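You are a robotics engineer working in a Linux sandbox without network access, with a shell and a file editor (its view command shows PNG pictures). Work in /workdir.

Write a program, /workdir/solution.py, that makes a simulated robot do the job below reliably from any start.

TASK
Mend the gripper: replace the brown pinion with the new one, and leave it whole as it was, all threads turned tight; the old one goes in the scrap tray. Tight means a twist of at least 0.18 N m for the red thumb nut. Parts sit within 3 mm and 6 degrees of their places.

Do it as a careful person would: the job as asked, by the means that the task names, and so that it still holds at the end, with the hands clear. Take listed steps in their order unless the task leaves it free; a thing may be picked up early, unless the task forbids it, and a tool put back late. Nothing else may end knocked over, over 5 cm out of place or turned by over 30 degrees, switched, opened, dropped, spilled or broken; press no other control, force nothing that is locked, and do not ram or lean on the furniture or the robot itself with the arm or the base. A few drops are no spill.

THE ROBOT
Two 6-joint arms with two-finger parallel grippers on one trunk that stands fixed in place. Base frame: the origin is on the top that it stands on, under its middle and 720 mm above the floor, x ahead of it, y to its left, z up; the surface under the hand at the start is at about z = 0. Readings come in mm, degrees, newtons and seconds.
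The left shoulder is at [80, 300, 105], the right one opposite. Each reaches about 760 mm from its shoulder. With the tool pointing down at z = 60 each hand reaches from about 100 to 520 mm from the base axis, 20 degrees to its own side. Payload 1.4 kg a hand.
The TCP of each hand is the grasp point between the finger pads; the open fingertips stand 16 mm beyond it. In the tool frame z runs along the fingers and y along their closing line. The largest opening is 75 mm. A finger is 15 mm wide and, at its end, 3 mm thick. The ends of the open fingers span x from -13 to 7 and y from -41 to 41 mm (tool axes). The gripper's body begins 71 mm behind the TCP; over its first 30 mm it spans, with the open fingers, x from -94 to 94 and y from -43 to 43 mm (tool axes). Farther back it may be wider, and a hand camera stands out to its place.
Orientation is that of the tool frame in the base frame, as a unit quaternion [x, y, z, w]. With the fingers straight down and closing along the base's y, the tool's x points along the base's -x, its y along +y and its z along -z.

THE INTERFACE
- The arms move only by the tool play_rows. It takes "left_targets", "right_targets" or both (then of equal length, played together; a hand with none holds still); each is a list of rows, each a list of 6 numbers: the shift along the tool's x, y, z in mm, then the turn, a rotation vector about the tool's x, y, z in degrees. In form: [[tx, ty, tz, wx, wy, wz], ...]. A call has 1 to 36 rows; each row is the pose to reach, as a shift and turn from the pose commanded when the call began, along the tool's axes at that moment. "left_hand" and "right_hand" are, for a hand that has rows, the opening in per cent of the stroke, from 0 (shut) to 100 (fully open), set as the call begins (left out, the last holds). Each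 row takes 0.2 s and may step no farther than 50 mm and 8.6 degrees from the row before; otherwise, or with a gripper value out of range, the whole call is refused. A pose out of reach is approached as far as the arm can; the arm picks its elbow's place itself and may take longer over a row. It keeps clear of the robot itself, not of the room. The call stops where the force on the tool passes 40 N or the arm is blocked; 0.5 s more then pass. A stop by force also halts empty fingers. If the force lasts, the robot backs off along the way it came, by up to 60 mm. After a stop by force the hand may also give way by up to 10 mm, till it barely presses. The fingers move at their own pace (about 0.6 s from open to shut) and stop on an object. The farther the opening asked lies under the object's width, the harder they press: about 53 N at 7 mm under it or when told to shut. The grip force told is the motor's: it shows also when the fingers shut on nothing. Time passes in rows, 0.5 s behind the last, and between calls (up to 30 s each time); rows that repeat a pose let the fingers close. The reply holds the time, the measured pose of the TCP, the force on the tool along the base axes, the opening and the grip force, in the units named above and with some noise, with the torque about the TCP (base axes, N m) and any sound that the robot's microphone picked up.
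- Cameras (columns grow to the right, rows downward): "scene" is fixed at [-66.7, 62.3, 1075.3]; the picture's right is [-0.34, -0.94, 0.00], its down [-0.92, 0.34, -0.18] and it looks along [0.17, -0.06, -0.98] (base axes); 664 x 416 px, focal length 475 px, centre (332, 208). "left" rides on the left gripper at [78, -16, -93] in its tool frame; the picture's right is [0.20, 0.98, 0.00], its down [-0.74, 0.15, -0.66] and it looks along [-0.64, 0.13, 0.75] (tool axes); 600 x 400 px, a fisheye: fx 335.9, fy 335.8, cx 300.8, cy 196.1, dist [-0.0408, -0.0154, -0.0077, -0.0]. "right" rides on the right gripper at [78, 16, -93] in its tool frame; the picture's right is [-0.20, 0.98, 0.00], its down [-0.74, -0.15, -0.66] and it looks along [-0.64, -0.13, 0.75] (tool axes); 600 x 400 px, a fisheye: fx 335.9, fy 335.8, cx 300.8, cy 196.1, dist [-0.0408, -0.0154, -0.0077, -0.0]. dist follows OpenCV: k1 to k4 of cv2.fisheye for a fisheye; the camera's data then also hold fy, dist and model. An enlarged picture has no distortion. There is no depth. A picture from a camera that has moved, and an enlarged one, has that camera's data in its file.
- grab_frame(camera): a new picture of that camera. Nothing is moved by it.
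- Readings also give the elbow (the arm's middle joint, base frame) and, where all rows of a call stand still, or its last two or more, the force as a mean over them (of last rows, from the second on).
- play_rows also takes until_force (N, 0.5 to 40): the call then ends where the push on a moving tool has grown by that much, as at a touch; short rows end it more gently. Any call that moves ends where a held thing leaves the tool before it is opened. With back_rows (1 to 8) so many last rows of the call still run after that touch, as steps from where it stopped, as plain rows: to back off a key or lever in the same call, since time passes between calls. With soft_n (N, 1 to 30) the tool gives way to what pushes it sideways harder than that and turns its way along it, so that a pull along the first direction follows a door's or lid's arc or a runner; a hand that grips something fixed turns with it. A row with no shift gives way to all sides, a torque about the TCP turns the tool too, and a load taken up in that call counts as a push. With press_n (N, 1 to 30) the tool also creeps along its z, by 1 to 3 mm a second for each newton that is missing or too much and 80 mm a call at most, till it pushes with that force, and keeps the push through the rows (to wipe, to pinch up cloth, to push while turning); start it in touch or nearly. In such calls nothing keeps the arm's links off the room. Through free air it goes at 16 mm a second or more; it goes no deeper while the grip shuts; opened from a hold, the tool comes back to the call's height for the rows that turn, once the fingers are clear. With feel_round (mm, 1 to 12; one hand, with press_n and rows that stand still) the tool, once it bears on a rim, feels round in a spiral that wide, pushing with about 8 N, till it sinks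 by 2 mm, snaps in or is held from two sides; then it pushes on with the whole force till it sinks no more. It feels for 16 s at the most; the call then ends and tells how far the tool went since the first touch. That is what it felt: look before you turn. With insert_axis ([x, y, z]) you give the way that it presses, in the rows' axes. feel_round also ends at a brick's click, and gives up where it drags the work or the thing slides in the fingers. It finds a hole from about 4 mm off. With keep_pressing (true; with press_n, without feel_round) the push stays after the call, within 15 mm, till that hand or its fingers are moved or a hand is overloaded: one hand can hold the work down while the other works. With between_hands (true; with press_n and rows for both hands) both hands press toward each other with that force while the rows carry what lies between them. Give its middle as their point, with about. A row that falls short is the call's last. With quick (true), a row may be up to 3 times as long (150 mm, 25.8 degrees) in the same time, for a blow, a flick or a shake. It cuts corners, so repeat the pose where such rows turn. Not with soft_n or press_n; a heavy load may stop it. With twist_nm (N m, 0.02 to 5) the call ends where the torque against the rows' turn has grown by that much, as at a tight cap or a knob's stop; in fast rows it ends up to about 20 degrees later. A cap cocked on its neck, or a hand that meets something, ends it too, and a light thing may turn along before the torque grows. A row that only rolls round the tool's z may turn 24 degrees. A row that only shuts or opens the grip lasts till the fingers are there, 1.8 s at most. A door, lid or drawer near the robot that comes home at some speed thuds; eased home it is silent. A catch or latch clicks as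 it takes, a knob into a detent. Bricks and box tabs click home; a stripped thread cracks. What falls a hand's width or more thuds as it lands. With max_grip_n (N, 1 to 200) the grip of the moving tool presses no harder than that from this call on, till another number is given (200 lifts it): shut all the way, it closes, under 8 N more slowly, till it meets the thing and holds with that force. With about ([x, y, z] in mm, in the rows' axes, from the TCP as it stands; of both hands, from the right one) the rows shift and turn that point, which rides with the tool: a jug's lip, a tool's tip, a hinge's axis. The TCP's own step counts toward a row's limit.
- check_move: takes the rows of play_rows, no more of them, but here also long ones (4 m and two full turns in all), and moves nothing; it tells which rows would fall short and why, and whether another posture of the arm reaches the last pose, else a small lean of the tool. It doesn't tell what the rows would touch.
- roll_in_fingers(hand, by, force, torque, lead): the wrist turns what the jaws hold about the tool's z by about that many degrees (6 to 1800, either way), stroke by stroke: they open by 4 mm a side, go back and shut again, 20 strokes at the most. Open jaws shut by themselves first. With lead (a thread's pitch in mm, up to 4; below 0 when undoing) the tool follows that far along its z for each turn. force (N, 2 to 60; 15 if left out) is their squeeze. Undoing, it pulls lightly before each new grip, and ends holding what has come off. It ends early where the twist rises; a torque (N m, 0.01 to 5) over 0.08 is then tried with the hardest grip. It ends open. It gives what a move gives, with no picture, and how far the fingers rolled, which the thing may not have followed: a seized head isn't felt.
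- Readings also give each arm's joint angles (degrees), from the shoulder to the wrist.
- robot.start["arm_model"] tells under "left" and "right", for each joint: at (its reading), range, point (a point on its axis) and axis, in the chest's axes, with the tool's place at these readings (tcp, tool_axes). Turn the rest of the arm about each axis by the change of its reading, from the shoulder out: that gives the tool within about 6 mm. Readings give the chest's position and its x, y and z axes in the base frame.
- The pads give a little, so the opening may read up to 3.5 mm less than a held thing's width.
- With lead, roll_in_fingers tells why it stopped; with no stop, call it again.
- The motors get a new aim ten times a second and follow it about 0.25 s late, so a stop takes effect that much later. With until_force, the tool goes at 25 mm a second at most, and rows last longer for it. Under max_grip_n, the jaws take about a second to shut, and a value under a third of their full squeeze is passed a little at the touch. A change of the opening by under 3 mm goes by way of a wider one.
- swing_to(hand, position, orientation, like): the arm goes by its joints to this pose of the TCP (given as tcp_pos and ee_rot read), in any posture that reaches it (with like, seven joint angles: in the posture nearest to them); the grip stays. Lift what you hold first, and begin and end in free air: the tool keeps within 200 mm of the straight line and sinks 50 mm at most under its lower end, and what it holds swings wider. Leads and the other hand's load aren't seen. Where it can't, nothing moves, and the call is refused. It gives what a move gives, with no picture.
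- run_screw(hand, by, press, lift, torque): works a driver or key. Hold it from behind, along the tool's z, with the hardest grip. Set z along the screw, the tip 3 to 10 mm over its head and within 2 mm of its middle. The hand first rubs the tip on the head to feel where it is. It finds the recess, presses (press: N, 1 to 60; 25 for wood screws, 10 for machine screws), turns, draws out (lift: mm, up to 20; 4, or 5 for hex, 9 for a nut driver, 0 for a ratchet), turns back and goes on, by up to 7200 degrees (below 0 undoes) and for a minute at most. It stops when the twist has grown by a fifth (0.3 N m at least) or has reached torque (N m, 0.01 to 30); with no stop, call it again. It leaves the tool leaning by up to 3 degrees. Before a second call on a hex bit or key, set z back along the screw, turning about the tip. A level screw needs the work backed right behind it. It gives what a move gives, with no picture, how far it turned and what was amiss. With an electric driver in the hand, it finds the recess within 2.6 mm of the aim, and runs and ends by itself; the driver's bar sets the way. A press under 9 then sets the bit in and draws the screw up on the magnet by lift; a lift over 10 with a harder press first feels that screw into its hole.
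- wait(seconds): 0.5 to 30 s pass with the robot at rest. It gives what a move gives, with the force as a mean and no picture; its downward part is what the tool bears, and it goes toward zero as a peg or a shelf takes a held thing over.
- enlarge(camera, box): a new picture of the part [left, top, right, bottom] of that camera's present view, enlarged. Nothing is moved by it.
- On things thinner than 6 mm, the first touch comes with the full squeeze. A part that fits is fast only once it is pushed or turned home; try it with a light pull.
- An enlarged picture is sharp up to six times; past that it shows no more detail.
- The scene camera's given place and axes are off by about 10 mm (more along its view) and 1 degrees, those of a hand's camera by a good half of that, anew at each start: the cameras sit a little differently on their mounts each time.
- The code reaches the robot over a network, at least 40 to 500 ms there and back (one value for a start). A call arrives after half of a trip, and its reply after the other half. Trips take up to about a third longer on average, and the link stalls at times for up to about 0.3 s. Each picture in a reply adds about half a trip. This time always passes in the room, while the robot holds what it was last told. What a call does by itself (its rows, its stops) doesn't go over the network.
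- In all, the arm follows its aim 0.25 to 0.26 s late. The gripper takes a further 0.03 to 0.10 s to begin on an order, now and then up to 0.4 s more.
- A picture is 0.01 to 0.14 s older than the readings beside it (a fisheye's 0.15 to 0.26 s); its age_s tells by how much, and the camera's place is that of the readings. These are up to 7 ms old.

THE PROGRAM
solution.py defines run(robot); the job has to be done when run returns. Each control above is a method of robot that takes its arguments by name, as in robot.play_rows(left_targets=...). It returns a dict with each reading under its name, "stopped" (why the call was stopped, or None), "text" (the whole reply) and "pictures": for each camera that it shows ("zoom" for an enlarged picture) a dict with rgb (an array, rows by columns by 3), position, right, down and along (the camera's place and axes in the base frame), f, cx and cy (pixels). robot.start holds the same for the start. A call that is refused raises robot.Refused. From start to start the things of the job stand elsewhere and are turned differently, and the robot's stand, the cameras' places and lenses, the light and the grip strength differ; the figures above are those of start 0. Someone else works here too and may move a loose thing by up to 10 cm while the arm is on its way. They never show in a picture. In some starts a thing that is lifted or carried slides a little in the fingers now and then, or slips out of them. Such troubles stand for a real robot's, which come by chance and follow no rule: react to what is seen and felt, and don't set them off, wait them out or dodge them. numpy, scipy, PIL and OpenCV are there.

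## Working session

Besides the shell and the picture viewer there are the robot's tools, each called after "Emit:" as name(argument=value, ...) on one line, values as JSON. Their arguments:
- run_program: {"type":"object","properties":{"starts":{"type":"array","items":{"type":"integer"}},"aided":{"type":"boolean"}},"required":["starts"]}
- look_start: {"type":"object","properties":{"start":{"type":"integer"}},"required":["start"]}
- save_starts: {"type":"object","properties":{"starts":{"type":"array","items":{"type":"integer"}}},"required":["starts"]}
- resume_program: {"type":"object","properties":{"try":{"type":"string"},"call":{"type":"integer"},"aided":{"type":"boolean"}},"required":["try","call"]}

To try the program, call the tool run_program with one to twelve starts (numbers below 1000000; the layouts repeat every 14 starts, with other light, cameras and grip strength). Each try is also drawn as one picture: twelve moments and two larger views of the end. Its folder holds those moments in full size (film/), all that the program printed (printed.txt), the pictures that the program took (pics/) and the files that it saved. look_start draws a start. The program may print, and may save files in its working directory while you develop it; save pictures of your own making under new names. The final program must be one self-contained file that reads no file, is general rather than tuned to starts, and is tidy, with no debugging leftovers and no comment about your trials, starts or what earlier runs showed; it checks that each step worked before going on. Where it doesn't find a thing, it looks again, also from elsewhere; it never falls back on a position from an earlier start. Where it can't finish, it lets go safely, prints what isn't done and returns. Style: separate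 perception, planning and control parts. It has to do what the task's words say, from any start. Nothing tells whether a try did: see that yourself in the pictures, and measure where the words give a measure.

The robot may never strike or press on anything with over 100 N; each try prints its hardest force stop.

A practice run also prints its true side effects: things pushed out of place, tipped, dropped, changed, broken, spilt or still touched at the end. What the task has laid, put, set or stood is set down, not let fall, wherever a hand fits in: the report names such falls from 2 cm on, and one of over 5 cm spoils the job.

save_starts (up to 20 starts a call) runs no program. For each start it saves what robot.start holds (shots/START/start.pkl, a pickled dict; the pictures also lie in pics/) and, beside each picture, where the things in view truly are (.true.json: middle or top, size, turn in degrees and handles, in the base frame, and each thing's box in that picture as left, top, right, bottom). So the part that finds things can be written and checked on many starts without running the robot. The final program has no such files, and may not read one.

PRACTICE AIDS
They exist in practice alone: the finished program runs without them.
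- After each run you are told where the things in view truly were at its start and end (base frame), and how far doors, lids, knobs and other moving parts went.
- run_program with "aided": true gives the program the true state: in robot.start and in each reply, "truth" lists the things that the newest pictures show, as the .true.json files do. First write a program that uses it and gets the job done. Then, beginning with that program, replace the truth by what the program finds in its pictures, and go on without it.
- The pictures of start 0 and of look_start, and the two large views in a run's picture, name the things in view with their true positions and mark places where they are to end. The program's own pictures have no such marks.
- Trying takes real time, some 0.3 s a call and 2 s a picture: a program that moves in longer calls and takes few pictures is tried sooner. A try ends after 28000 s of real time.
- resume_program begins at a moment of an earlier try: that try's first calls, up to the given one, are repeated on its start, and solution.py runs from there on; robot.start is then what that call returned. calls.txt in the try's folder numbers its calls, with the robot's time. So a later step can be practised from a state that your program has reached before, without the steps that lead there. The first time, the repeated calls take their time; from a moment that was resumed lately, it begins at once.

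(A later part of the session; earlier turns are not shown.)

```bash
cd /workdir && cat src/j_screwing.py src/k_job.py
```

```text
from i_handling import *  # DEV


# =============================================================================
# Control: the thumb nuts
# =============================================================================

class Screwer:
    """Turns a nut by strokes of the whole hand round the nut's axis."""

    THREAD = 6.0        # the nut is free this high over its seat; it rises by 1 mm a turn
    LOWEST = 92.4       # height of the tool at which the fingertips clear the jaws
    OPENING = 38.0
    LIGHT, FIRM = 3.0, 27.0     # N on the nut: to keep it on its thread, and the gripper from turning along
    SLANT = 0.3         # of the firm push, so that it aims between the gripper's feet
    TIGHT = 0.31        # N m as read, of which up to 0.1 is the joints' friction
    SQUARE = (45, 10, 70, -15, 30)      # headings, from outward, at which the hand presses evenly

    def __init__(self, handler, nut):
        self.handler, self.nut = handler, nut
        self.arm, self.eye, self.site = handler.arm, handler.eye, handler.site
        self.low = self.high = None     # the headings between which the hand can turn
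        self.rise = 0.0                 # of the nut over its seat
        self.offset = np.eye(4)         # of the hand from the nut's axis, while it holds the nut off centre

    @property
    def axis(self):
        return (self.site.body.pose @ self.nut.seat)[:3, 3]

    @property
    def heading(self):
        bearing = self.arm.chain.bearing(self.axis)
        return bearing + wrap(heading_of(self.arm.tool) - bearing)

    @property
    def push(self):
        return self.FIRM * (self.site.body.pose[:3, :3] @ (-self.SLANT * np.sign(self.nut.seat[0, 3]), 0, -1))

    def tool_at(self, heading, lift=0.0):
        x, y, z = self.axis
        z += max(self.LOWEST - COVER_TOP, NUT.grips[0][2, 3] + self.rise)
        return hand_at(x, y, z + lift, heading) @ self.offset

    def set_rise(self, rise):
        self.rise = float(np.clip(rise, 0, self.THREAD))
        self.nut.fitted = flat(z=self.rise) @ self.nut.seat

    def measure(self):
        """See where the gripper stands, and how high the nut over its seat."""
        if not (self.eye.track_body(self.nut) and self.eye.measure_fitted(self.nut)):
            raise Setback("the nut doesn't show on its stud")
        return self.nut.fitted[2, 3] - COVER_TOP

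    def find_sweep(self):
        self.low, self.high = self.handler.planner.sweep_of(self.axis, self.LOWEST, self.push)
        note('   sweep', self.low, self.high, 'bearing %.0f' % self.arm.chain.bearing(self.axis))  # DEV
        if self.high - self.low < NUT.period:
            raise Setback("the hand has no room to turn the nut")

    def surround(self):
        """Bring the open fingers down round the nut."""
        self.handler.approach_seat(self.nut)
        self.set_rise(self.measure())
        self.find_sweep()
        self.arm.move(self.tool_at(self.heading, 12), 10)
        self.arm.move(self.tool_at(self.heading), 4)

    def arc(self, angle, step, lift=0.0):
        """Joint readings for a turn of the hand round the nut."""
        path, start = [self.arm.joints], self.heading
        count = int(abs(angle) / step) + 1
        for share in np.arange(1, count + 1) / count:
            path.append(self.arm.joints_for(self.tool_at(start + angle * share, lift * share), path[-1]))
            if path[-1] is None:
                raise Setback("a pose was out of reach")
        return path[1:]

    def take_hold(self, heading, force=30, look=False):
        """Open, go round to a heading and grip the nut again."""
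        arm = self.arm
        if arm.opening < self.OPENING - 3:
            arm.grip(self.OPENING)
        self.offset = np.eye(4)
        if look:
            self.eye.track_body(self.nut)
        arm.follow(self.arc(heading - self.heading, 14), quick=True)
        note('   hold', difference(self.tool_at(self.heading), arm.tool))  # DEV
        arm.settle(self.tool_at(self.heading), across=1.0, height=1.2, turn=1.0, tries=2)
        if not arm.shut_on(NUT.width, force):
            raise Setback("the fingers missed the nut")

    def stroke(self, angle):
        """Turn the held nut anticlockwise by an angle."""
        arm = self.arm
        path = self.arc(angle, 12, np.clip(self.rise + angle / 360, 0, self.THREAD) - self.rise)
        aims = [aim + arm.lean_on(joints, np.array([0, 0, -self.LIGHT])) for joints, aim in zip(path, arm.leads(path))]
        arm.play_aims(aims + aims[-1:], free=False, quick=True)
        self.set_rise(self.rise + angle / 360)
        note('   stroke %.0f rise %.2f' % (angle, self.rise), difference(self.tool_at(self.heading), arm.tool), 'w %.1f tw %.2f' % (arm.opening, arm.twist), 't', arm.reply['time'], tstr(arm.robot.truth))  # DEV

    def run(self, turns):
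        """Turn the nut anticlockwise, in strokes of whole lobes, and keep hold of it."""
        lobes, most = round(abs(turns) * 360 / NUT.period), int((self.high - self.low) / NUT.period)
        count = int(np.ceil(lobes / most))
        for number in range(count):
            angle = np.sign(turns) * NUT.period * ((lobes + number) // count)
            self.take_hold((self.low + self.high - angle) / 2, look=number % 3 == 0)
            self.stroke(angle)

    def follow_body(self, unseen):
        """See the gripper, which may have turned along with the nut by up to an angle; whether it showed."""
        body, last = self.site.body, self.site.body.pose
        for share in (0, 0.5, 1):
            body.pose = swivel(self.axis, share * unseen) @ last
            if self.eye.track_body(self.nut, fresh=share == 0):
                return True
        body.pose = last
        return False

    def press_round(self, steps, twists):
        """Turn the held nut in steps while pressing the gripper onto the bench over its feet, and list each twist.

        It ends early where the gripper turns along, and says so.
        """
        arm, body, axis = self.arm, self.site.body, self.axis
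        start, joints, stood, turned, seen, dragged = arm.tool, arm.joints, body.pose, 0.0, 0.0, False
        for number, step in enumerate(steps):
            turned, last = turned + step, joints
            joints = arm.joints_for(swivel(start[:3, 3], turned) @ start, last)
            if joints is None:
                raise Setback("a pose was out of reach")
            lead = arm.friction * np.clip((joints - last) / 0.1, -1, 1)
            press = arm.lean_on(joints, self.push)
            if number == 0:
                arm.play_aims([last + press * share for share in (0.25, 0.5, 0.75, 1)], free=False)
            arm.play_aims([joints + lead + press] * 2, free=False)
            note('   press %.0f twist %.2f j6 lead %.2f' % (turned, arm.twist, arm.aim[5] - arm.joints[5]), arm.force, arm.reply[arm.side + '_ft_torque'], difference(start, arm.tool)[:5], tstr(arm.robot.truth))  # DEV
            twists.append(arm.twist)
            if number % 2 == 1 and self.follow_body(turned - seen):
                seen, dragged = turned, bool(yaw_of(inverse(stood) @ body.pose) * np.sign(step) > 4)
                if dragged:
                    note('   DRAGGED %.1f' % yaw_of(inverse(stood) @ body.pose))  # DEV
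                    break
        arm.play_aims([arm.aim + (arm.joints - arm.aim) * share for share in (0.3, 0.6, 0.85, 1)], free=False)
        body.pose = swivel(axis, yaw_of(inverse(stood) @ body.pose)) @ stood    # a bent arm sees only turns rightly
        return dragged

    # ---- off

    def loosen(self):
        """Turn a nut that may be tight by one lobe."""
        bearing = self.arm.chain.bearing(self.axis)
        self.set_rise(0)
        for heading in (self.heading - 20, *(bearing + turn - NUT.period for turn in self.SQUARE)):
            self.take_hold(np.clip(heading, self.low, self.high - NUT.period), 60)
            if not self.press_round([NUT.period / 4] * 4, []):
                return self.set_rise(NUT.period / 360)
        raise Setback("the nut doesn't come loose")

    def unscrew(self):
        """Run the nut off its stud and lift it."""
        self.nut.twist = 0.0
        self.surround()
        if self.rise < 3.5:
            self.loosen()
        self.run(self.THREAD - self.rise + 0.2)
        for _ in range(8):
            if self.comes_off():
                return
            self.run(0.6)
        raise Setback("the nut doesn't come off")

    def comes_off(self):
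        """Lift the nut a little, and further only if the gripper stays behind."""
        arm, nut, body = self.arm, self.nut, self.site.body
        start, before = arm.tool, body.pose
        self.handler.take(nut)
        for lift in (4, 6, 8):
            if arm.tool[2, 3] - start[2, 3] < 3:
                arm.move(pose((0, 0, lift)) @ start, 1.5, free=False)
        lifted = arm.tool[2, 3] - start[2, 3]
        stays = self.eye.track_body() and self.axis[2] - (before @ nut.seat)[2, 3] < 1.5
        note('   lifted %.1f' % lifted, stays, tstr(arm.robot.truth))  # DEV
        if not stays or lifted < 2.5:
            arm.move(start, 1.5, free=False)
            body.pose, nut.in_hand = before, None
            self.set_rise(self.THREAD)
            return False
        arm.move(pose((0, 0, 14)) @ start, 4)
        self.handler.check_held(nut)
        return True

    # ---- on

    def start(self):
        """Set the held nut on its stud and screw it on."""
        nut = self.nut
        turn = yaw_of(inverse(nut.seat) @ self.handler.choose_grip(nut) @ nut.in_hand)
        self.handler.lower_into(nut, flat(z=self.THREAD) @ nut.seat @ flat(yaw=turn))
        nut.in_hand, nut.twist = None, 0.0
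        self.set_rise(self.THREAD)
        self.find_sweep()
        self.offset = inverse(self.tool_at(self.heading)) @ self.arm.tool
        self.stroke(self.low - self.heading)
        self.screw_down(0.8)

    def resume(self):
        """Go on with a nut that is on its stud, at a height that is only seen."""
        if self.nut.twist >= self.TIGHT:
            return self.confirm()
        self.surround()
        self.screw_down(2.5)

    def screw_down(self, sure):
        """Run the nut down to where it is sure to be free still, and turn it tight."""
        if self.rise > sure + 0.2:
            self.run(sure - self.rise)
        self.tighten()
        self.arm.grip(self.OPENING + 4)
        self.handler.rise(self.LOWEST + 25, 5)
        self.confirm()

    def confirm(self):
        """See that the nut, now tight, is down on its seat; else take it off again."""
        nut = self.nut
        self.handler.approach_seat(nut)
        nut.done = nut.twist > self.TIGHT - 0.07 and self.measure() < 2.5
        if nut.done:
            print(f"A thumb nut is turned tight, with a twist of {nut.twist:.2f} N m as read.")
        else:
            self.unscrew()

    def tighten(self):
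        """Turn on stroke by stroke till the twist is reached, or the gripper keeps turning along."""
        spare, bearing = max(self.high - self.low - 170, 0), self.arm.chain.bearing(self.axis)
        first, last = self.high - 0.3 * spare, self.low + 0.7 * spare
        nut, drags, seated = self.nut, 0, False
        for _ in range(int(1700 / (first - last)) + len(self.SQUARE)):
            self.take_hold(np.clip(bearing + self.SQUARE[drags], last + 40, first) if seated else first, 60, look=True)
            angle, twists = self.heading - last, [0.0, 0.0]
            dragged = self.press_round(self.winding(angle, twists), twists)
            twist = self.lasting(twists)
            nut.twist, drags, seated = max(nut.twist, twist), drags + dragged, dragged or twist > 0.2
            self.set_rise(0 if seated else self.rise - angle / 360)
            if nut.twist >= self.TIGHT or drags == len(self.SQUARE):
                break

    def winding(self, angle, twists):
        """Clockwise steps by up to an angle: short ones once the twists rise, and one past tight."""
        while angle > 2.5 and self.lasting(twists[:-1]) < self.TIGHT:
            step = min(3.5 if max(twists[-2:]) > 0.13 or len(twists) < 4 else 12, angle)
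            angle -= step
            yield -step

    @staticmethod
    def lasting(twists):
        """The most twist that was read over several steps running."""
        return max((max(np.mean(three), min(three[1:]) - 0.02) for three in zip(twists, twists[1:], twists[2:])),
                   default=0.0)
from j_screwing import *  # DEV
from harness import checkpoint  # DEV


# =============================================================================
# The job
# =============================================================================

class Job:
    PATIENCE = 6    # setbacks that one step may have

    def __init__(self, robot):
        self.robot, self.site = robot, Site()
        self.handlers = {}
        self.main = self.handler = None     # the hand that does the work, and the one that is out now
        self.scrapper = None                # the hand that reaches the tray
        self.laid_out = False               # whether the new pinion has been seen to

    # ---- getting ready

    def hand(self, side):
        """One side's handler; the first time, it surveys its side of the bench."""
        if side not in self.handlers:
            self.handlers[side] = Handler(Arm(self.robot, side), self.site)
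            self.handlers[side].survey()
            self.site.map_bench(self.handlers[side].sights, self.site.DOUBT if self.main else 0)
        return self.handlers[side]

    def remap(self):
        self.site.bare[:] = False
        self.site.map_bench(self.main.sights)
        self.site.find_leaflet()
        for handler in self.handlers.values():
            self.site.map_bench(handler.sights, self.site.DOUBT)

    def other_side(self):
        return "left" if self.handler.arm.side == "right" else "right"

    def turn_to(self, side, thing=None):
        """Go on with the hand of that side; if it is to work, it learns its errors on the thing first."""
        if self.handler is not None and self.handler.arm.side != side:
            self.handler.retire()
        self.handler = self.hand(side)
        if thing is not None and not self.handler.calibrated:
            self.handler.calibrate(thing)

    def locate(self, thing):
        """Find a thing in the surveys of one side or both, or else by a search."""
        site = self.site
        thing.pose = site.spot(thing, self.handler.sights)
        if thing.pose is None:
            side = self.handler.arm.side
            if self.other_side() not in self.handlers:
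                self.turn_to(self.other_side())
                self.turn_to(side)
            thing.pose = site.spot(thing, self.handlers[self.other_side()].sights)
        if thing.pose is None:
            self.handler.search(thing)

    def prepare(self, body):
        """Find the things, choose the hand and learn its errors."""
        site = self.site
        if self.main is None:
            self.turn_to("right")
            self.locate(body)
            if body.pose[1, 3] > 0:
                self.turn_to("left")
                found = site.spot(body, self.handler.sights)
                body.pose = body.pose if found is None else found
            self.main = self.scrapper = self.handler
            self.remap()
        self.turn_to(self.main.arm.side, body)
        site.home = body.pose
        self.remap()
        for thing in (site.tray, site.new):
            self.locate(thing)
        self.remap()

    def make_room(self, body):
        """Shift the whole gripper a little if the hand couldn't turn round its nuts."""
        for _ in range(2):
            if self.main.planner.better_place() is not None:
                self.main.shift_body(self.main.planner.better_place)
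        body.done = True

    # ---- the parts

    def fetch(self, part, wanted=None):
        """Pick a loose part up: with the hand that is out, else with the other one."""
        try:
            self.handler.pick_up(part, wanted)
        except OutOfReach:
            self.turn_to(self.other_side(), part)
            self.handler.pick_up(part)

    def park(self, part):
        self.handler.put_down(part, shared=self.handler is not self.main)

    def lay_out(self, part):
        """While the bench is still clear, move a part that the hand can't take from above to where it can."""
        main = self.main
        if part.in_hand is None and main.planner.usual_grip(part, main.choose_grip(part), main.HOVER) is None:
            self.fetch(part)
        if part.in_hand is not None:
            self.park(part)
        self.laid_out = True

    def remove(self, part):
        site = self.site
        if part.fitted is not None:
            self.turn_to(self.main.arm.side)
            if part.kind is NUT:
                Screwer(self.main, part).unscrew()
            else:
                self.main.pull_out(part)
        if part is not site.old:
            return self.park(part)
        if part.in_hand is None and not site.in_tray(part.pose[:3, 3], -12):
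            self.turn_to(self.scrapper.arm.side, part)
            self.fetch(part)
        if part.in_hand is not None:
            try:
                self.handler.scrap(part)
            except OutOfReach:
                self.handler.put_down(part, shared=True)
                self.turn_to(self.other_side(), part)
                self.scrapper = self.handler
                return
        part.done = True

    def replace(self, part):
        main = self.main
        if part.in_hand is None:
            self.turn_to(main.arm.side)
        if part.pose is not None:
            self.fetch(part, main.choose_grip(part))
        elif part.fitted is not None and part.kind is NUT:
            return Screwer(main, part).resume()
        elif part.fitted is not None and not main.sits_right(part):
            main.pull_out(part)
        if part.in_hand is not None:
            if self.handler is not main or not main.holds_well(part):
                return self.park(part)
            if part.kind is NUT:
                return Screwer(main, part).start()
            main.fit_in(part)
        part.done = True

    def put_back(self, body):
        """Stand the gripper where it stood before."""
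        self.turn_to(self.main.arm.side)
        home = self.site.home
        self.main.shift_body(lambda: home)
        if distance(home, body.pose) > 20:
            raise Setback("the gripper isn't back in its place")
        self.site.home = None

    # ---- the order of work

    def steps_left(self):
        """What is still to do, in order: a description, a function and the thing to call it with."""
        site, steps = self.site, []
        if site.tray.pose is None or (site.new.pose is None and not site.body.done):
            steps.append(("find the gripper, the new pinion and the tray", self.prepare, site.body))
        if not site.body.done:
            steps.append(("make room round the gripper", self.make_room, site.body))
        if not self.laid_out:
            steps.append((f"lay the {site.new.name} ready", self.lay_out, site.new))
        if not site.old.done:
            steps += [(f"take out the {part.name}", self.remove, part) for part in (*site.nuts, site.cover, *site.jaws)
                      if part.pose is None]
            steps.append((f"take the {site.old.name} to the tray", self.remove, site.old))
        steps += [(f"put in the {part.name}", self.replace, part)
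                  for part in (site.new, *site.jaws[::-1], site.cover, *site.nuts[::-1]) if not part.done]
        strays = [part for part in site.strays() if part is not site.old or not site.in_tray(part.pose[:3, 3], -12)]
        if site.held is None:
            steps[:0] = [(f"pick up the {part.name}, which lies astray", self.fetch, part) for part in strays]
        elif steps[0][2] is not site.held:
            steps.insert(0, (f"put down the {site.held.name}", self.park, site.held))
        if not steps and site.home is not None:
            if distance(site.home, site.body.pose) > 32 or abs(yaw_of(inverse(site.home) @ site.body.pose)) > 18:
                steps.append(("put the gripper back in its place", self.put_back, site.body))
        return steps

    def recover(self, thing):
        """Get the hand clear after a setback, and see again where the thing in work is."""
        site = self.site
        if self.handler is None:
            return
        self.handler.get_clear()
        if thing is site.body and self.handler.calibrated:
            self.handler.find_body()
        elif thing is not site.body and thing.in_hand is None:
            if not self.handler.calibrated:
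                self.turn_to(self.main.arm.side)
            self.handler.find_again(thing)
            if thing.kind is NUT and all(part.fitted is not None for part in (site.cover, *site.nuts)):
                self.make_room(site.body)

    def work(self):
        """Do step after step; a step that fails, or leads nowhere, is tried again a few times."""
        tries, troubled, last_trouble = {}, None, "it led nowhere"
        while steps := self.steps_left():
            description, action, thing = troubled or steps[0]
            checkpoint(self, description)  # DEV
            tries[thing, action] = tries.get((thing, action), 0) + 1
            if tries[thing, action] > 2 * self.PATIENCE:
                raise Setback(f"could not {description}: {last_trouble}")
            try:
                if troubled:
                    self.recover(thing)
                    troubled = None
                else:
                    action(thing)
            except (Setback, self.robot.Refused, np.linalg.LinAlgError) as trouble:
                note('!! setback', description, '|', trouble, '|', tstr(self.robot.truth, None))  # DEV
                print(f"A setback while trying to {description}: {trouble}.")
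                troubled, last_trouble = (description, action, thing), trouble

    def wind_up(self):
        """Put down what is still held, and take the hand out of the way."""
        def empty_hand():
            if self.site.held:
                self.handler.put_down(self.site.held)

        for attempt in (self.handler.get_clear, empty_hand, self.handler.go_aloft):
            try:
                attempt()
            except (Setback, self.robot.Refused):
                pass


def run(robot):
    job = Job(robot)
    try:
        job.work()
        print("The gripper is mended, and the brown pinion is in the scrap tray.")
    except Exception as trouble:
        import traceback; note(traceback.format_exc())  # DEV
        print(f"Stopped: {trouble}.")
        print("Not done:", "; ".join(description for description, _, _ in job.steps_left()))
    if job.handler is not None:
        job.wind_up()
```

```bash
cd /workdir && ls runs/037_start148 runs/037_start148/film; ls runs/037_start148/pics | wc -l; cat runs/037_start148/printed.txt; wc -l runs/037_start148/calls.txt; cat runs/037_start149/printed.txt; cat pm.py
```

```text
runs/037_start148:
calls.txt
film
film.png
pics
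printed.txt
solution.py

runs/037_start148/film:
00_0s.png
01_51s.png
02_105s.png
03_174s.png
04_293s.png
05_456s.png
06_735s.png
07_906s.png
08_1114s.png
09_1378s.png
10_1695s.png
11_2079s.png
348
A setback while trying to take out the jaw: the arm stopped (out of reach).
A setback while trying to take out the jaw: the arm stopped (out of reach).
A thumb nut is turned tight, with a twist of 0.34 N m as read.
A setback while trying to put in the thumb nut: the thumb nut sticks on its way down.
A setback while trying to put in the thumb nut: the thumb nut doesn't go in.
A setback while trying to put in the thumb nut: the thumb nut sticks on its way down.
A setback while trying to put in the thumb nut: the thumb nut sticks on its way down.
A setback while trying to put in the thumb nut: the thumb nut sticks on its way down.
A setback while trying to put in the thumb nut: the thumb nut doesn't go in.
Stopped: could not put in the thumb nut: the thumb nut doesn't go in.
Not done: put in the thumb nut
1182 runs/037_start148/calls.txt
A setback while trying to put in the cover: the arm stopped (stopped in row 10 (right hand): the held thing left the tool; the commanded pose is now the measured one).
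A setback while trying to pick up the cover, which lies astray: a pose was out of reach.
A setback while trying to put in the cover: the cover doesn't go in.
A setback while trying to put in the cover: the cover sticks on its way down.
A setback while trying to put in the cover: the cover doesn't go in.
A setback while trying to put in the cover: the cover doesn't go in.
Stopped: could not put in the cover: the cover doesn't go in.
Not done: put in the cover; put in the thumb nut; put in the thumb nut
"pm.py RUN a b [cols size]: labelled montage of the pictures numbered a..b -> /tmp/m.png"
import sys,glob,os
from PIL import Image,ImageDraw
fs=sorted((int(os.path.basename(f).split('_')[0]),f) for f in glob.glob(f'runs/{sys.argv[1]}/pics/*.png'))
fs=[x for x in fs if int(sys.argv[2])<=x[0]<=int(sys.argv[3])]
cols=int(sys.argv[4]) if len(sys.argv)>4 else 5;s=int(sys.argv[5]) if len(sys.argv)>5 else 240
W=Image.new('RGB',(s*cols,s*((len(fs)+cols-1)//cols)))
for j,(n,f) in enumerate(fs):
    im=Image.open(f).convert('RGB');im.thumbnail((s,s));ImageDraw.Draw(im).text((3,3),str(n),fill=(255,255,0));W.paste(im,(s*(j%cols),s*(j//cols)))
W.save('/tmp/m.png');print([n for n,_ in fs])
```

View /workdir/runs/037_start148/film.png

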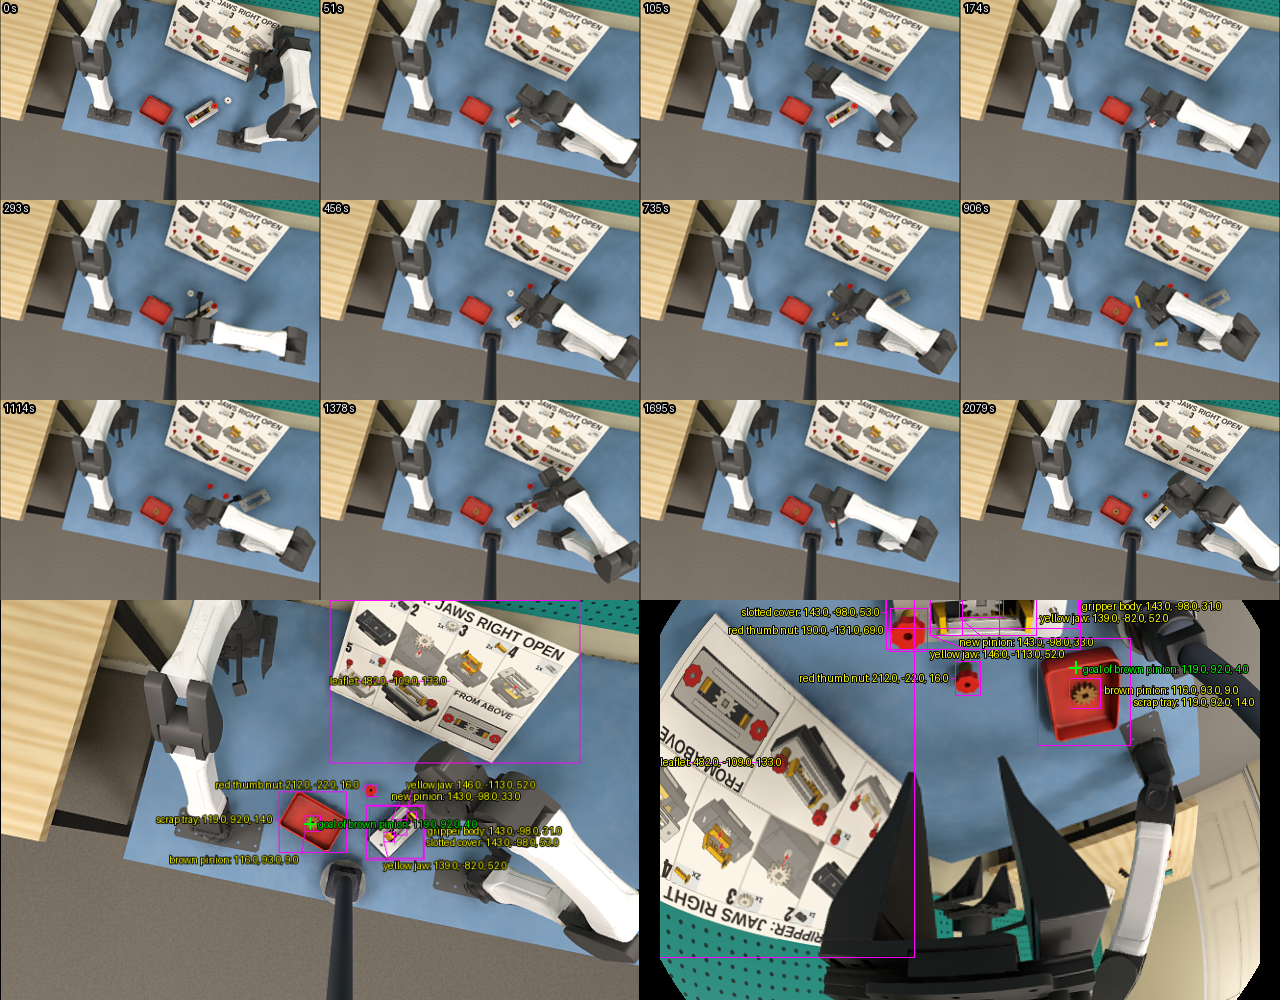

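```bash
cd /workdir && ls runs/037_start148/pics | grep png | tail -130 | tr '\n' ' '; sed -n 1,5p runs/037_start148/calls.txt | cut -c1-300; grep -n "" runs/037_start148/calls.txt | sed -n 780,800p | cut -c1-200
```

```text
1162_zoom.png 1166_zoom.png 1173_zoom.png 1182_zoom.png 1192_zoom.png 1201_zoom.png 1210_zoom.png 1219_zoom.png 1238_zoom.png 1247_zoom.png 132_zoom.png 152_zoom.png 173_zoom.png 181_zoom.png 183_zoom.png 191_zoom.png 202_zoom.png 206_zoom.png 207_zoom.png 221_zoom.png 224_zoom.png 227_zoom.png 247_zoom.png 264_zoom.png 283_zoom.png 291_zoom.png 293_zoom.png 297_zoom.png 309_zoom.png 315_zoom.png 330_zoom.png 336_zoom.png 349_zoom.png 354_zoom.png 365_zoom.png 370_zoom.png 381_zoom.png 392_zoom.png 398_zoom.png 411_zoom.png 416_zoom.png 427_zoom.png 432_zoom.png 444_zoom.png 449_zoom.png 450_zoom.png 464_zoom.png 470_zoom.png 478_zoom.png 483_zoom.png 484_zoom.png 487_zoom.png 497_zoom.png 506_zoom.png 515_zoom.png 523_zoom.png 532_zoom.png 546_zoom.png 552_zoom.png 558_zoom.png 562_zoom.png 563_zoom.png 566_zoom.png 574_zoom.png 583_zoom.png 590_zoom.png 604_zoom.png 611_zoom.png 620_zoom.png 624_zoom.png 625_zoom.png 628_zoom.png 636_zoom.png 645_zoom.png 660_zoom.png 666_zoom.png 673_zoom.png 678_zoom.png 679_zoom.png 682_zoom.png 692_zoom.png 701_zoom.png 710_zoom.png 718_zoom.png 727_zoom.png 744_zoom.png 751_zoom.png 756_zoom.png 761_zoom.png 762_zoom.png 766_zoom.png 773_zoom.png 789_zoom.png 803_zoom.png 817_zoom.png 829_zoom.png 837_zoom.png 840_zoom.png 843_zoom.png 846_zoom.png 849_zoom.png 852_zoom.png 855_zoom.png 858_zoom.png 861_zoom.png 867_zoom.png 870_zoom.png 873_zoom.png 876_zoom.png 879_zoom.png 882_zoom.png 886_zoom.png 889_zoom.png 892_zoom.png 898_zoom.png 899_zoom.png 904_zoom.png 913_zoom.png 918_zoom.png 919_zoom.png 923_zoom.png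 930_zoom.png 940_zoom.png 958_zoom.png 959_zoom.png 963_zoom.png 970_zoom.png 979_zoom.png 988_zoom.png 998_zoom.png 1 1.7 s play_rows
2 5.9 s play_rows
3 6.4 s grab_frame
4 9.0 s play_rows
5 9.5 s grab_frame
780:780 1460.5 s play_rows
781:781 1461.0 s enlarge
782:782 1463.5 s play_rows
783:783 1465.0 s play_rows
784:784 1465.7 s enlarge
785:785 1468.0 s play_rows
786:786 1469.7 s play_rows
787:787 1470.1 s enlarge
788:788 1472.6 s play_rows
789:789 1474.3 s play_rows
790:790 1474.8 s enlarge
791:791 1477.2 s play_rows
792:792 1478.9 s play_rows
793:793 1479.3 s enlarge
794:794 1481.9 s play_rows
795:795 1483.3 s play_rows
796:796 1483.9 s enlarge
797:797 1486.7 s play_rows
798:798 1488.5 s play_rows
799:799 1489.0 s enlarge
800:800 1493.8 s play_rows
```

```bash
cd /workdir && python pm.py 037_start148 895 1075 6 200
```

```text
[898, 899, 904, 913, 918, 919, 923, 930, 940, 958, 959, 963, 970, 979, 988, 998, 1007, 1016, 1033, 1034, 1038, 1045, 1063, 1064, 1068, 1075]
```

View /tmp/m.png

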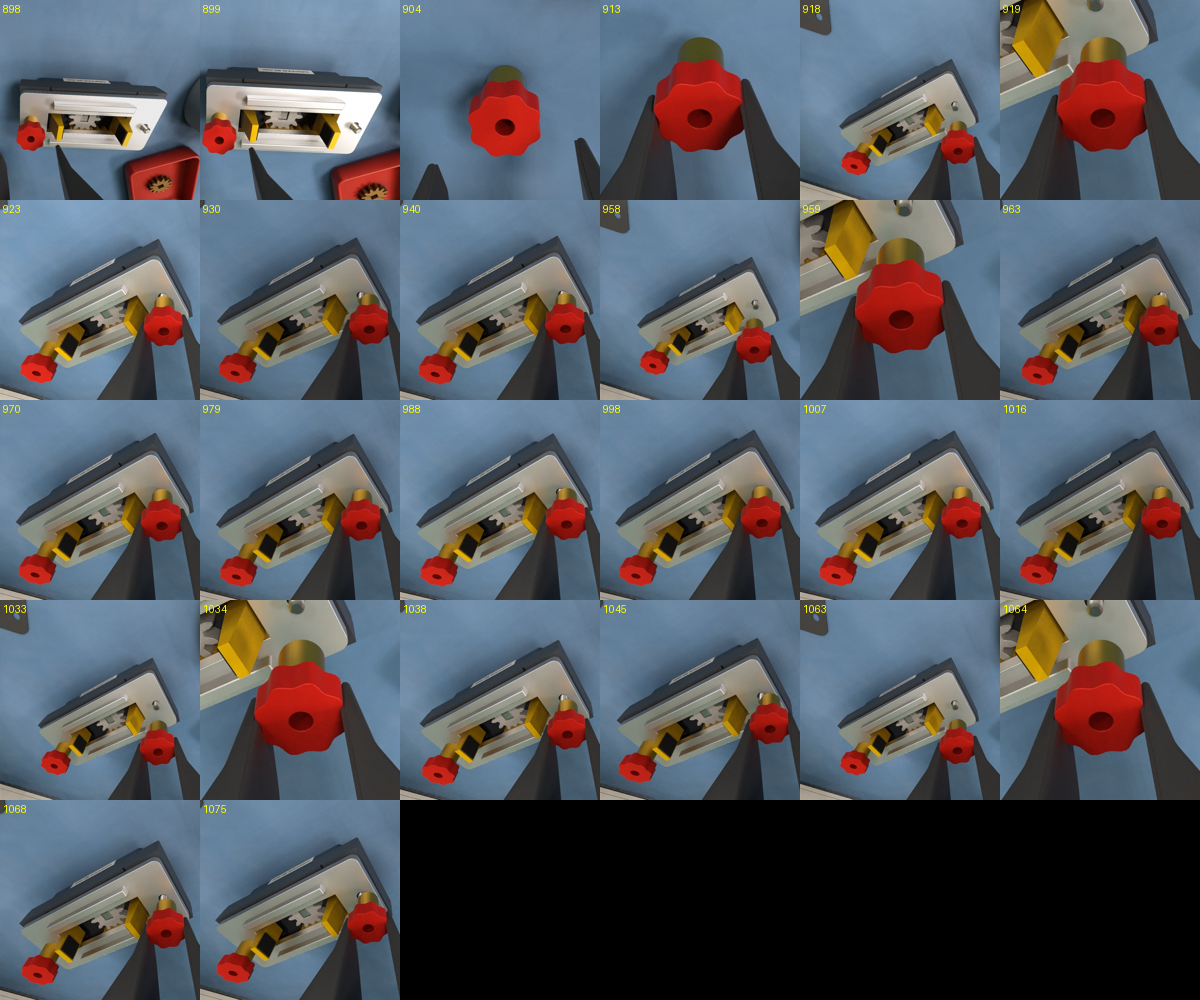

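```bash
cd /workdir && cat runs/037_start148/pics/930_zoom.json | head -50; cat t41.py; cat src/h_looking.py
```

```text
{"position": [22.7, -75.4, 192.8], "right": [-0.2998, 0.9524, 0.056], "down": [0.7307, 0.1915, 0.6553], "along": [0.6134, 0.2374, -0.7533], "f": 658.3, "cx": 516.3, "cy": 411.3, "age_s": 0.188}"offline: fit the body in saved pictures of a built run"
from harness import *
from tools import *
from k_job import *
import json,glob
from PIL import Image
def load(run,n):
    f=glob.glob(f'runs/{run}/pics/{n:03d}_*.png')[0]
    d=json.load(open(f[:-4]+'.json'));d['rgb']=np.array(Image.open(f).convert('RGB'))
    return View(d)
def site_with(nuts):
    s=Site();s.old.fitted=None;s.new.fitted=s.new.seat
    for i,n in enumerate(s.nuts): n.fitted=n.seat if i in nuts else None
    return s
if __name__=='__main__':
    run=sys.argv[1];x,y,yaw=map(float,sys.argv[2].split(','));nuts=[int(c) for c in sys.argv[3]];w=float(sys.argv[4])
    s=site_with(nuts);shape=s.assembly();ims=[]
    for n in map(int,sys.argv[5:]):
        v=load(run,n);screen=hand_shape(w).placed(inverse(CAMERA_MOUNT['right']))
        g=inverse(v.given)@flat(x,y,0,yaw)
        fits=[locate_shape(v,shape,g@pose((0,0,dz),(rx,ry,0)),screen,25,range(-12,13,4),(12,12,12,4,4,8)) for dz in (-8,0,8) for rx,ry in ((0,0),(4,0),(-4,0),(0,4),(0,-4))]
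        f=max(fits,key=lambda f:f.score)
        f2=identify(v,BODY,shape,f.placed,screen,14,(-10,-5,0,5,10),(8,8,5,2,2,8))
        print(n,'s%.2f n%d'%(f.score,f.count),six(v.given@f.placed),'again s%.2f'%f2.score,np.round(sorted([q.score for q in fits])[::-1][:8],2))
        im=overlay(v,[(shape,f.placed)],screen,gain=1.2);k=400/max(im.shape[:2]);ims.append(cv2.resize(im,None,fx=k,fy=k,interpolation=cv2.INTER_AREA))
    sheet(ims,'/tmp/m.png',3)
from g_planning import *  # DEV
from harness import trace  # DEV


# =============================================================================
# Control: looking with the hand's camera
# =============================================================================

class Eye:
    """Takes the pictures and keeps the site up to date with what they show."""

    GOOD, SURE = 0.52, 0.68     # scores: the least of a shape that is truly there, and one that no wrong fit gets
    HIGH_UP, OTHER_WAY = (-30.0, 100, 84, 62, 90), (-20.0, 95, 80, 118, -90)     # all joints but the first

    def __init__(self, arm, site):
        self.arm, self.site = arm, site

    def whole(self):
        arm = self.arm
        return Sight(arm.snap(), arm.calibration, arm.joints, arm.play, arm.opening)

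    def sweep(self, stance=HIGH_UP, bearings=(0, 35, -35, -70, -105, -140)):
        """Look down on the bench from high up, all round the arm's foot."""
        arm, sights = self.arm, []
        for bearing in bearings:
            arm.swing(np.array([bearing, *stance], float))
            sights.append(self.whole())
            trace(self, sights[-1].view, 'sweep', sight=sights[-1])  # DEV
        return sights

    def screen(self, without=None):
        """All that may hide a thing, in the camera's frame."""
        arm, held = self.arm, self.site.held
        shape = hand_shape(arm.opening)
        if held not in (None, without):
            shape = shape + held.shape.placed(held.in_hand)
        shape = shape.placed(arm.tool)
        for other in self.site.standing(without):
            if np.linalg.norm(other.corners.mean(0)[:2] - arm.tool[:2, 3]) < 160:
                shape = shape + other
        return shape.placed(inverse(arm.camera))

    def check_fingers(self, opening):
        """Learn where the camera sits on the hand; False if the fingers don't show clearly."""
        arm = self.arm
        arm.grip(opening)
        arm.pause()
        fingers = finger_shape(arm.opening)
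        view = arm.snap(apply(arm.tool, fingers.corners[fingers.corners[:, 2] > -30] * (1, 1.2, 1) + (8, 0, 0)))
        placed = inverse(arm.calibration.mount())
        fit = max((fit_shape(view, fingers, placed @ flat(x, y, z), spread=(9, 9, 9, 0.7, 0.7, 0.7),
                             reaches=(30, 20, 14, 10, 7, 5, 3, 2, 2))
                   for x in (-8, 0, 8) for y in (-8, 0, 8) for z in (-6, 6)), key=lambda fit: fit.score)
        trace(self, view, 'fingers', [(fingers, fit)])  # DEV
        if fit.score > 0.75:
            arm.calibration.learn_fingers(fit)
        return fit.score > 0.75

    def traces(self, part, view):
        arm = self.arm
        hand = hand_shape(arm.opening).placed(inverse(arm.calibration.mount()))
        return Traces(self.site, part, view, arm.camera, hand)

    def fit_anyhow(self, part, screen):
        """Fit a loose part that may have tumbled, in the last picture; None if it leaves no trace there."""
        site, traces, to_camera = self.site, self.traces(part, self.view), inverse(self.arm.camera)
        camera, (x, y, z) = self.arm.camera[:3, 3], apply(part.pose, part.kind.middle)
        behind = camera + (camera[2] - part.kind.middle[2]) / max(camera[2] - z, 30) * ((x, y, z) - camera)
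        place, guesses = traces.place(flat(*behind), 60), []
        if place is not None:
            middle, drop = apply(to_camera @ place, (0, 0, part.kind.middle[2])), camera[2] - part.kind.middle[2]
            for ground in (0, 20, 45, 65) if distance(place, site.body.pose) < 140 else (0, 15):
                guesses += traces.guesses(middle * (1 - ground / drop))
        if distance(part.pose, site.body.pose) < 50 + abs(part.seat[0, 3]):
            for height in np.arange(0, part.kind.catches[0] + 8, 6):
                over_seat = to_camera @ site.body.pose @ flat(z=height) @ part.seat
                guesses += search_shape(self.view, part.shape, over_seat, screen, 15, (-10, 0, 10), 2)
        return traces.fit(guesses, screen) if guesses else None

    def close_look(self, thing, span=14.0, again=False):
        """Measure a thing that is about where it is thought to be; False if it isn't there."""
        arm, site, kind, shape = self.arm, self.site, thing.kind, self.site.shape_of(thing)
        corners = apply(thing.pose, shape.corners)
        self.view = view = arm.snap(np.vstack([corners + (x, y, 0) for x, y in circle(span, count=4)]))
        screen = self.screen(thing)
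        turns = (0, 15, 30) if kind is NUT else (-10, -5, 0, 5, 10)
        fit = identify(view, kind, shape, inverse(arm.camera) @ thing.pose, screen, span, turns, (8, 8, 5, 2, 2, 8))
        trace(self, view, 'close ' + thing.name, [(shape, fit)], thing.pose)  # DEV
        if thing.seat is None:
            merit = fit.score * min(fit.count / 30, 1)
        else:
            merit = merit_of(view, kind, fit, screen)
            other = self.fit_anyhow(thing, screen) if merit < self.SURE else None
            if other is not None and merit_of(view, kind, other, screen) > max(merit, self.GOOD + 0.02) + 0.03:
                fit, merit = other, merit_of(view, kind, other, screen)
                trace(self, view, 'anyhow ' + thing.name, [(shape, fit)], thing.pose)  # DEV
        note('   merit %.2f colour %.2f' % (merit, colour_share(view, kind, fit.placed, screen)))  # DEV
        if merit < self.GOOD:
            return False
        thing.pose = kind.nearest(self.grounded(thing, fit, screen, again), thing.pose)
        if thing is site.body and site.home is None:
            site.home = thing.pose
        return True

    def grounded(self, thing, fit, screen, again):
        """The pose from a fit, made surer by what the thing rests on; a level one also tells the arm's errors."""
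        arm, site, shape = self.arm, self.site, self.site.shape_of(thing)
        seen, level = arm.camera @ fit.placed, None
        floor = TRAY_FLOOR if thing.seat is not None and site.in_tray(seen[:3, 3]) else 0
        if tilt_of(seen) < 10 and (floor or thing is site.tray):
            level = flat(z=floor) @ levelled(seen)
        elif thing is site.body or (tilt_of(seen) < 10 and seen[2, 3] < 22):
            level = arm.calibration.learn_thing(arm.joints, arm.play, fit, 1 if thing is site.body else 5, again)
        if level is not None:
            spread, prior = (5, 5, 1, 0.3, 0.3, 5), inverse(arm.camera) @ level
            return arm.camera @ fit_shape(self.view, shape, fit.placed, screen, spread, prior, (2, 2)).placed
        gap, sight = apply(seen, shape.corners)[:, 2].min() - floor, seen[:3, 3] - arm.camera[:3, 3]
        return pose(-sight * gap / sight[2]) @ seen if gap < 5 else seen

    def measure_fitted(self, part):
        """Measure, in the last picture, how a part sits in the gripper; False if it isn't there."""
        body = inverse(self.arm.camera) @ self.site.body.pose
        screen = self.screen(part)
        if part.kind is NUT:
            for slack in (0.15, 0.7):
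                fit = max((fit_shape(self.view, part.shape, body @ part.seat @ flat(0, 0, rise, turn), screen,
                                     (slack, slack, 2, 2 * slack, 2 * slack, 15), reaches=(5, 3.5, 2.5, 2))
                           for rise in np.arange(0, 8, 1.2) for turn in (0, 15, 30)), key=lambda fit: fit.score)
                if fit.score > self.GOOD + 0.1:
                    break
        else:
            fit = locate_shape(self.view, part.shape, body @ part.fitted, screen, 3, (0,), (2, 2, 3, 2, 2, 8))
            off = six(inverse(body @ part.seat) @ fit.placed)
            if abs(off[2]) < 1.8 and np.abs(off[3:5]).max() < 3.5:     # it is down, which tells its depth
                fit = fit_shape(self.view, part.shape, fit.placed, screen, (3, 3, 0.15, 0.4, 0.4, 8),
                                body @ part.seat @ flat(*off[:2], 0, off[5]), (2, 2))
        trace(self, self.view, 'fitted ' + part.name, [(part.shape, fit)], self.site.body.pose @ part.seat)  # DEV
        if fit.score < self.GOOD:
            return False
        part.fitted = inverse(body) @ fit.placed
        return True

    def measure_held(self, part, fresh=True):
        """Measure how a part sits in the fingers; False if it doesn't show there."""
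        arm = self.arm
        if fresh:
            self.view = arm.snap(apply(arm.tool @ part.in_hand, part.shape.corners * 1.2))
        mount = arm.calibration.mount()
        screen = hand_shape(arm.opening + 1).placed(inverse(mount))
        turns, spread = (-15, 0, 15) if part.kind is NUT else (-5, 0, 5), (3, 3, 3, 3, 3, 6)
        fit = locate_shape(self.view, part.shape, inverse(mount) @ part.in_hand, screen, 5, turns, spread)
        trace(self, self.view, 'held ' + part.name, [(part.shape, fit)], arm.tool @ part.in_hand)  # DEV
        if fit.score < self.GOOD + 0.05:    # it may have slid or swung
            guesses = [inverse(mount) @ pose((0, 0, PAD + sunk), (0, swung, 0)) @ flat(z=-PAD) @ part.in_hand
                       for sunk in (0, 4) for swung in (0, 10, -10, 22, -22)]
            fits = [locate_shape(self.view, part.shape, guess, screen, 5, turns, spread) for guess in guesses]
            traces = self.traces(part, self.view)
            fits.append(traces.fit(traces.guesses(apply(guesses[0], part.kind.middle)), screen))
            fit = max([fit] + [other for other in fits if self.between_pads(part, mount @ other.placed)],
                      key=lambda other: other.score * min(other.count / 40, 1))
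            trace(self, self.view, 'slid ' + part.name, [(part.shape, fit)], arm.tool @ part.in_hand)  # DEV
        if fit.score >= self.GOOD:
            part.in_hand = part.kind.nearest(mount @ fit.placed, part.in_hand)
        return fit.score >= self.GOOD

    def between_pads(self, part, in_hand):
        """Whether a part in this pose would be held by both fingertips."""
        points = apply(in_hand, part.kind.filling)
        pads = [(0, side * self.arm.opening / 2, PAD - 3) for side in (1, -1)]
        return all(np.linalg.norm(points - pad, axis=1).min() < 11 for pad in pads)

    def track_body(self, without=None, fresh=True):
        """Bring the gripper's pose up to date from what shows of it; False if that isn't where it was."""
        arm, body, shape = self.arm, self.site.body, self.site.assembly(without)
        if fresh:
            points, held = apply(body.pose, shape.corners[shape.corners[:, 2] > 20]), self.site.held
            if held:
                points = np.vstack([points, apply(arm.tool @ held.in_hand, held.shape.corners)])
            self.view = arm.snap(points)
        screen = self.screen(body)
        if without is not None and without.fitted is not None:
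            screen = screen + without.shape.placed(inverse(arm.camera) @ body.pose @ without.fitted)
        for span, turns, least in ((4, (-2, 0, 2), self.GOOD - 0.07), (16, range(-15, 16, 3), self.GOOD)):
            fit = locate_shape(self.view, shape, inverse(arm.camera) @ body.pose, screen, span, turns,
                               spread=(2, 2, 1, 0.4, 0.4, 2))
            trace(self, self.view, 'track', [(shape, fit)], body.pose)  # DEV
            if fit.score >= least and fit.count >= 40:
                body.pose = arm.camera @ fit.placed
                return True
        return False
```

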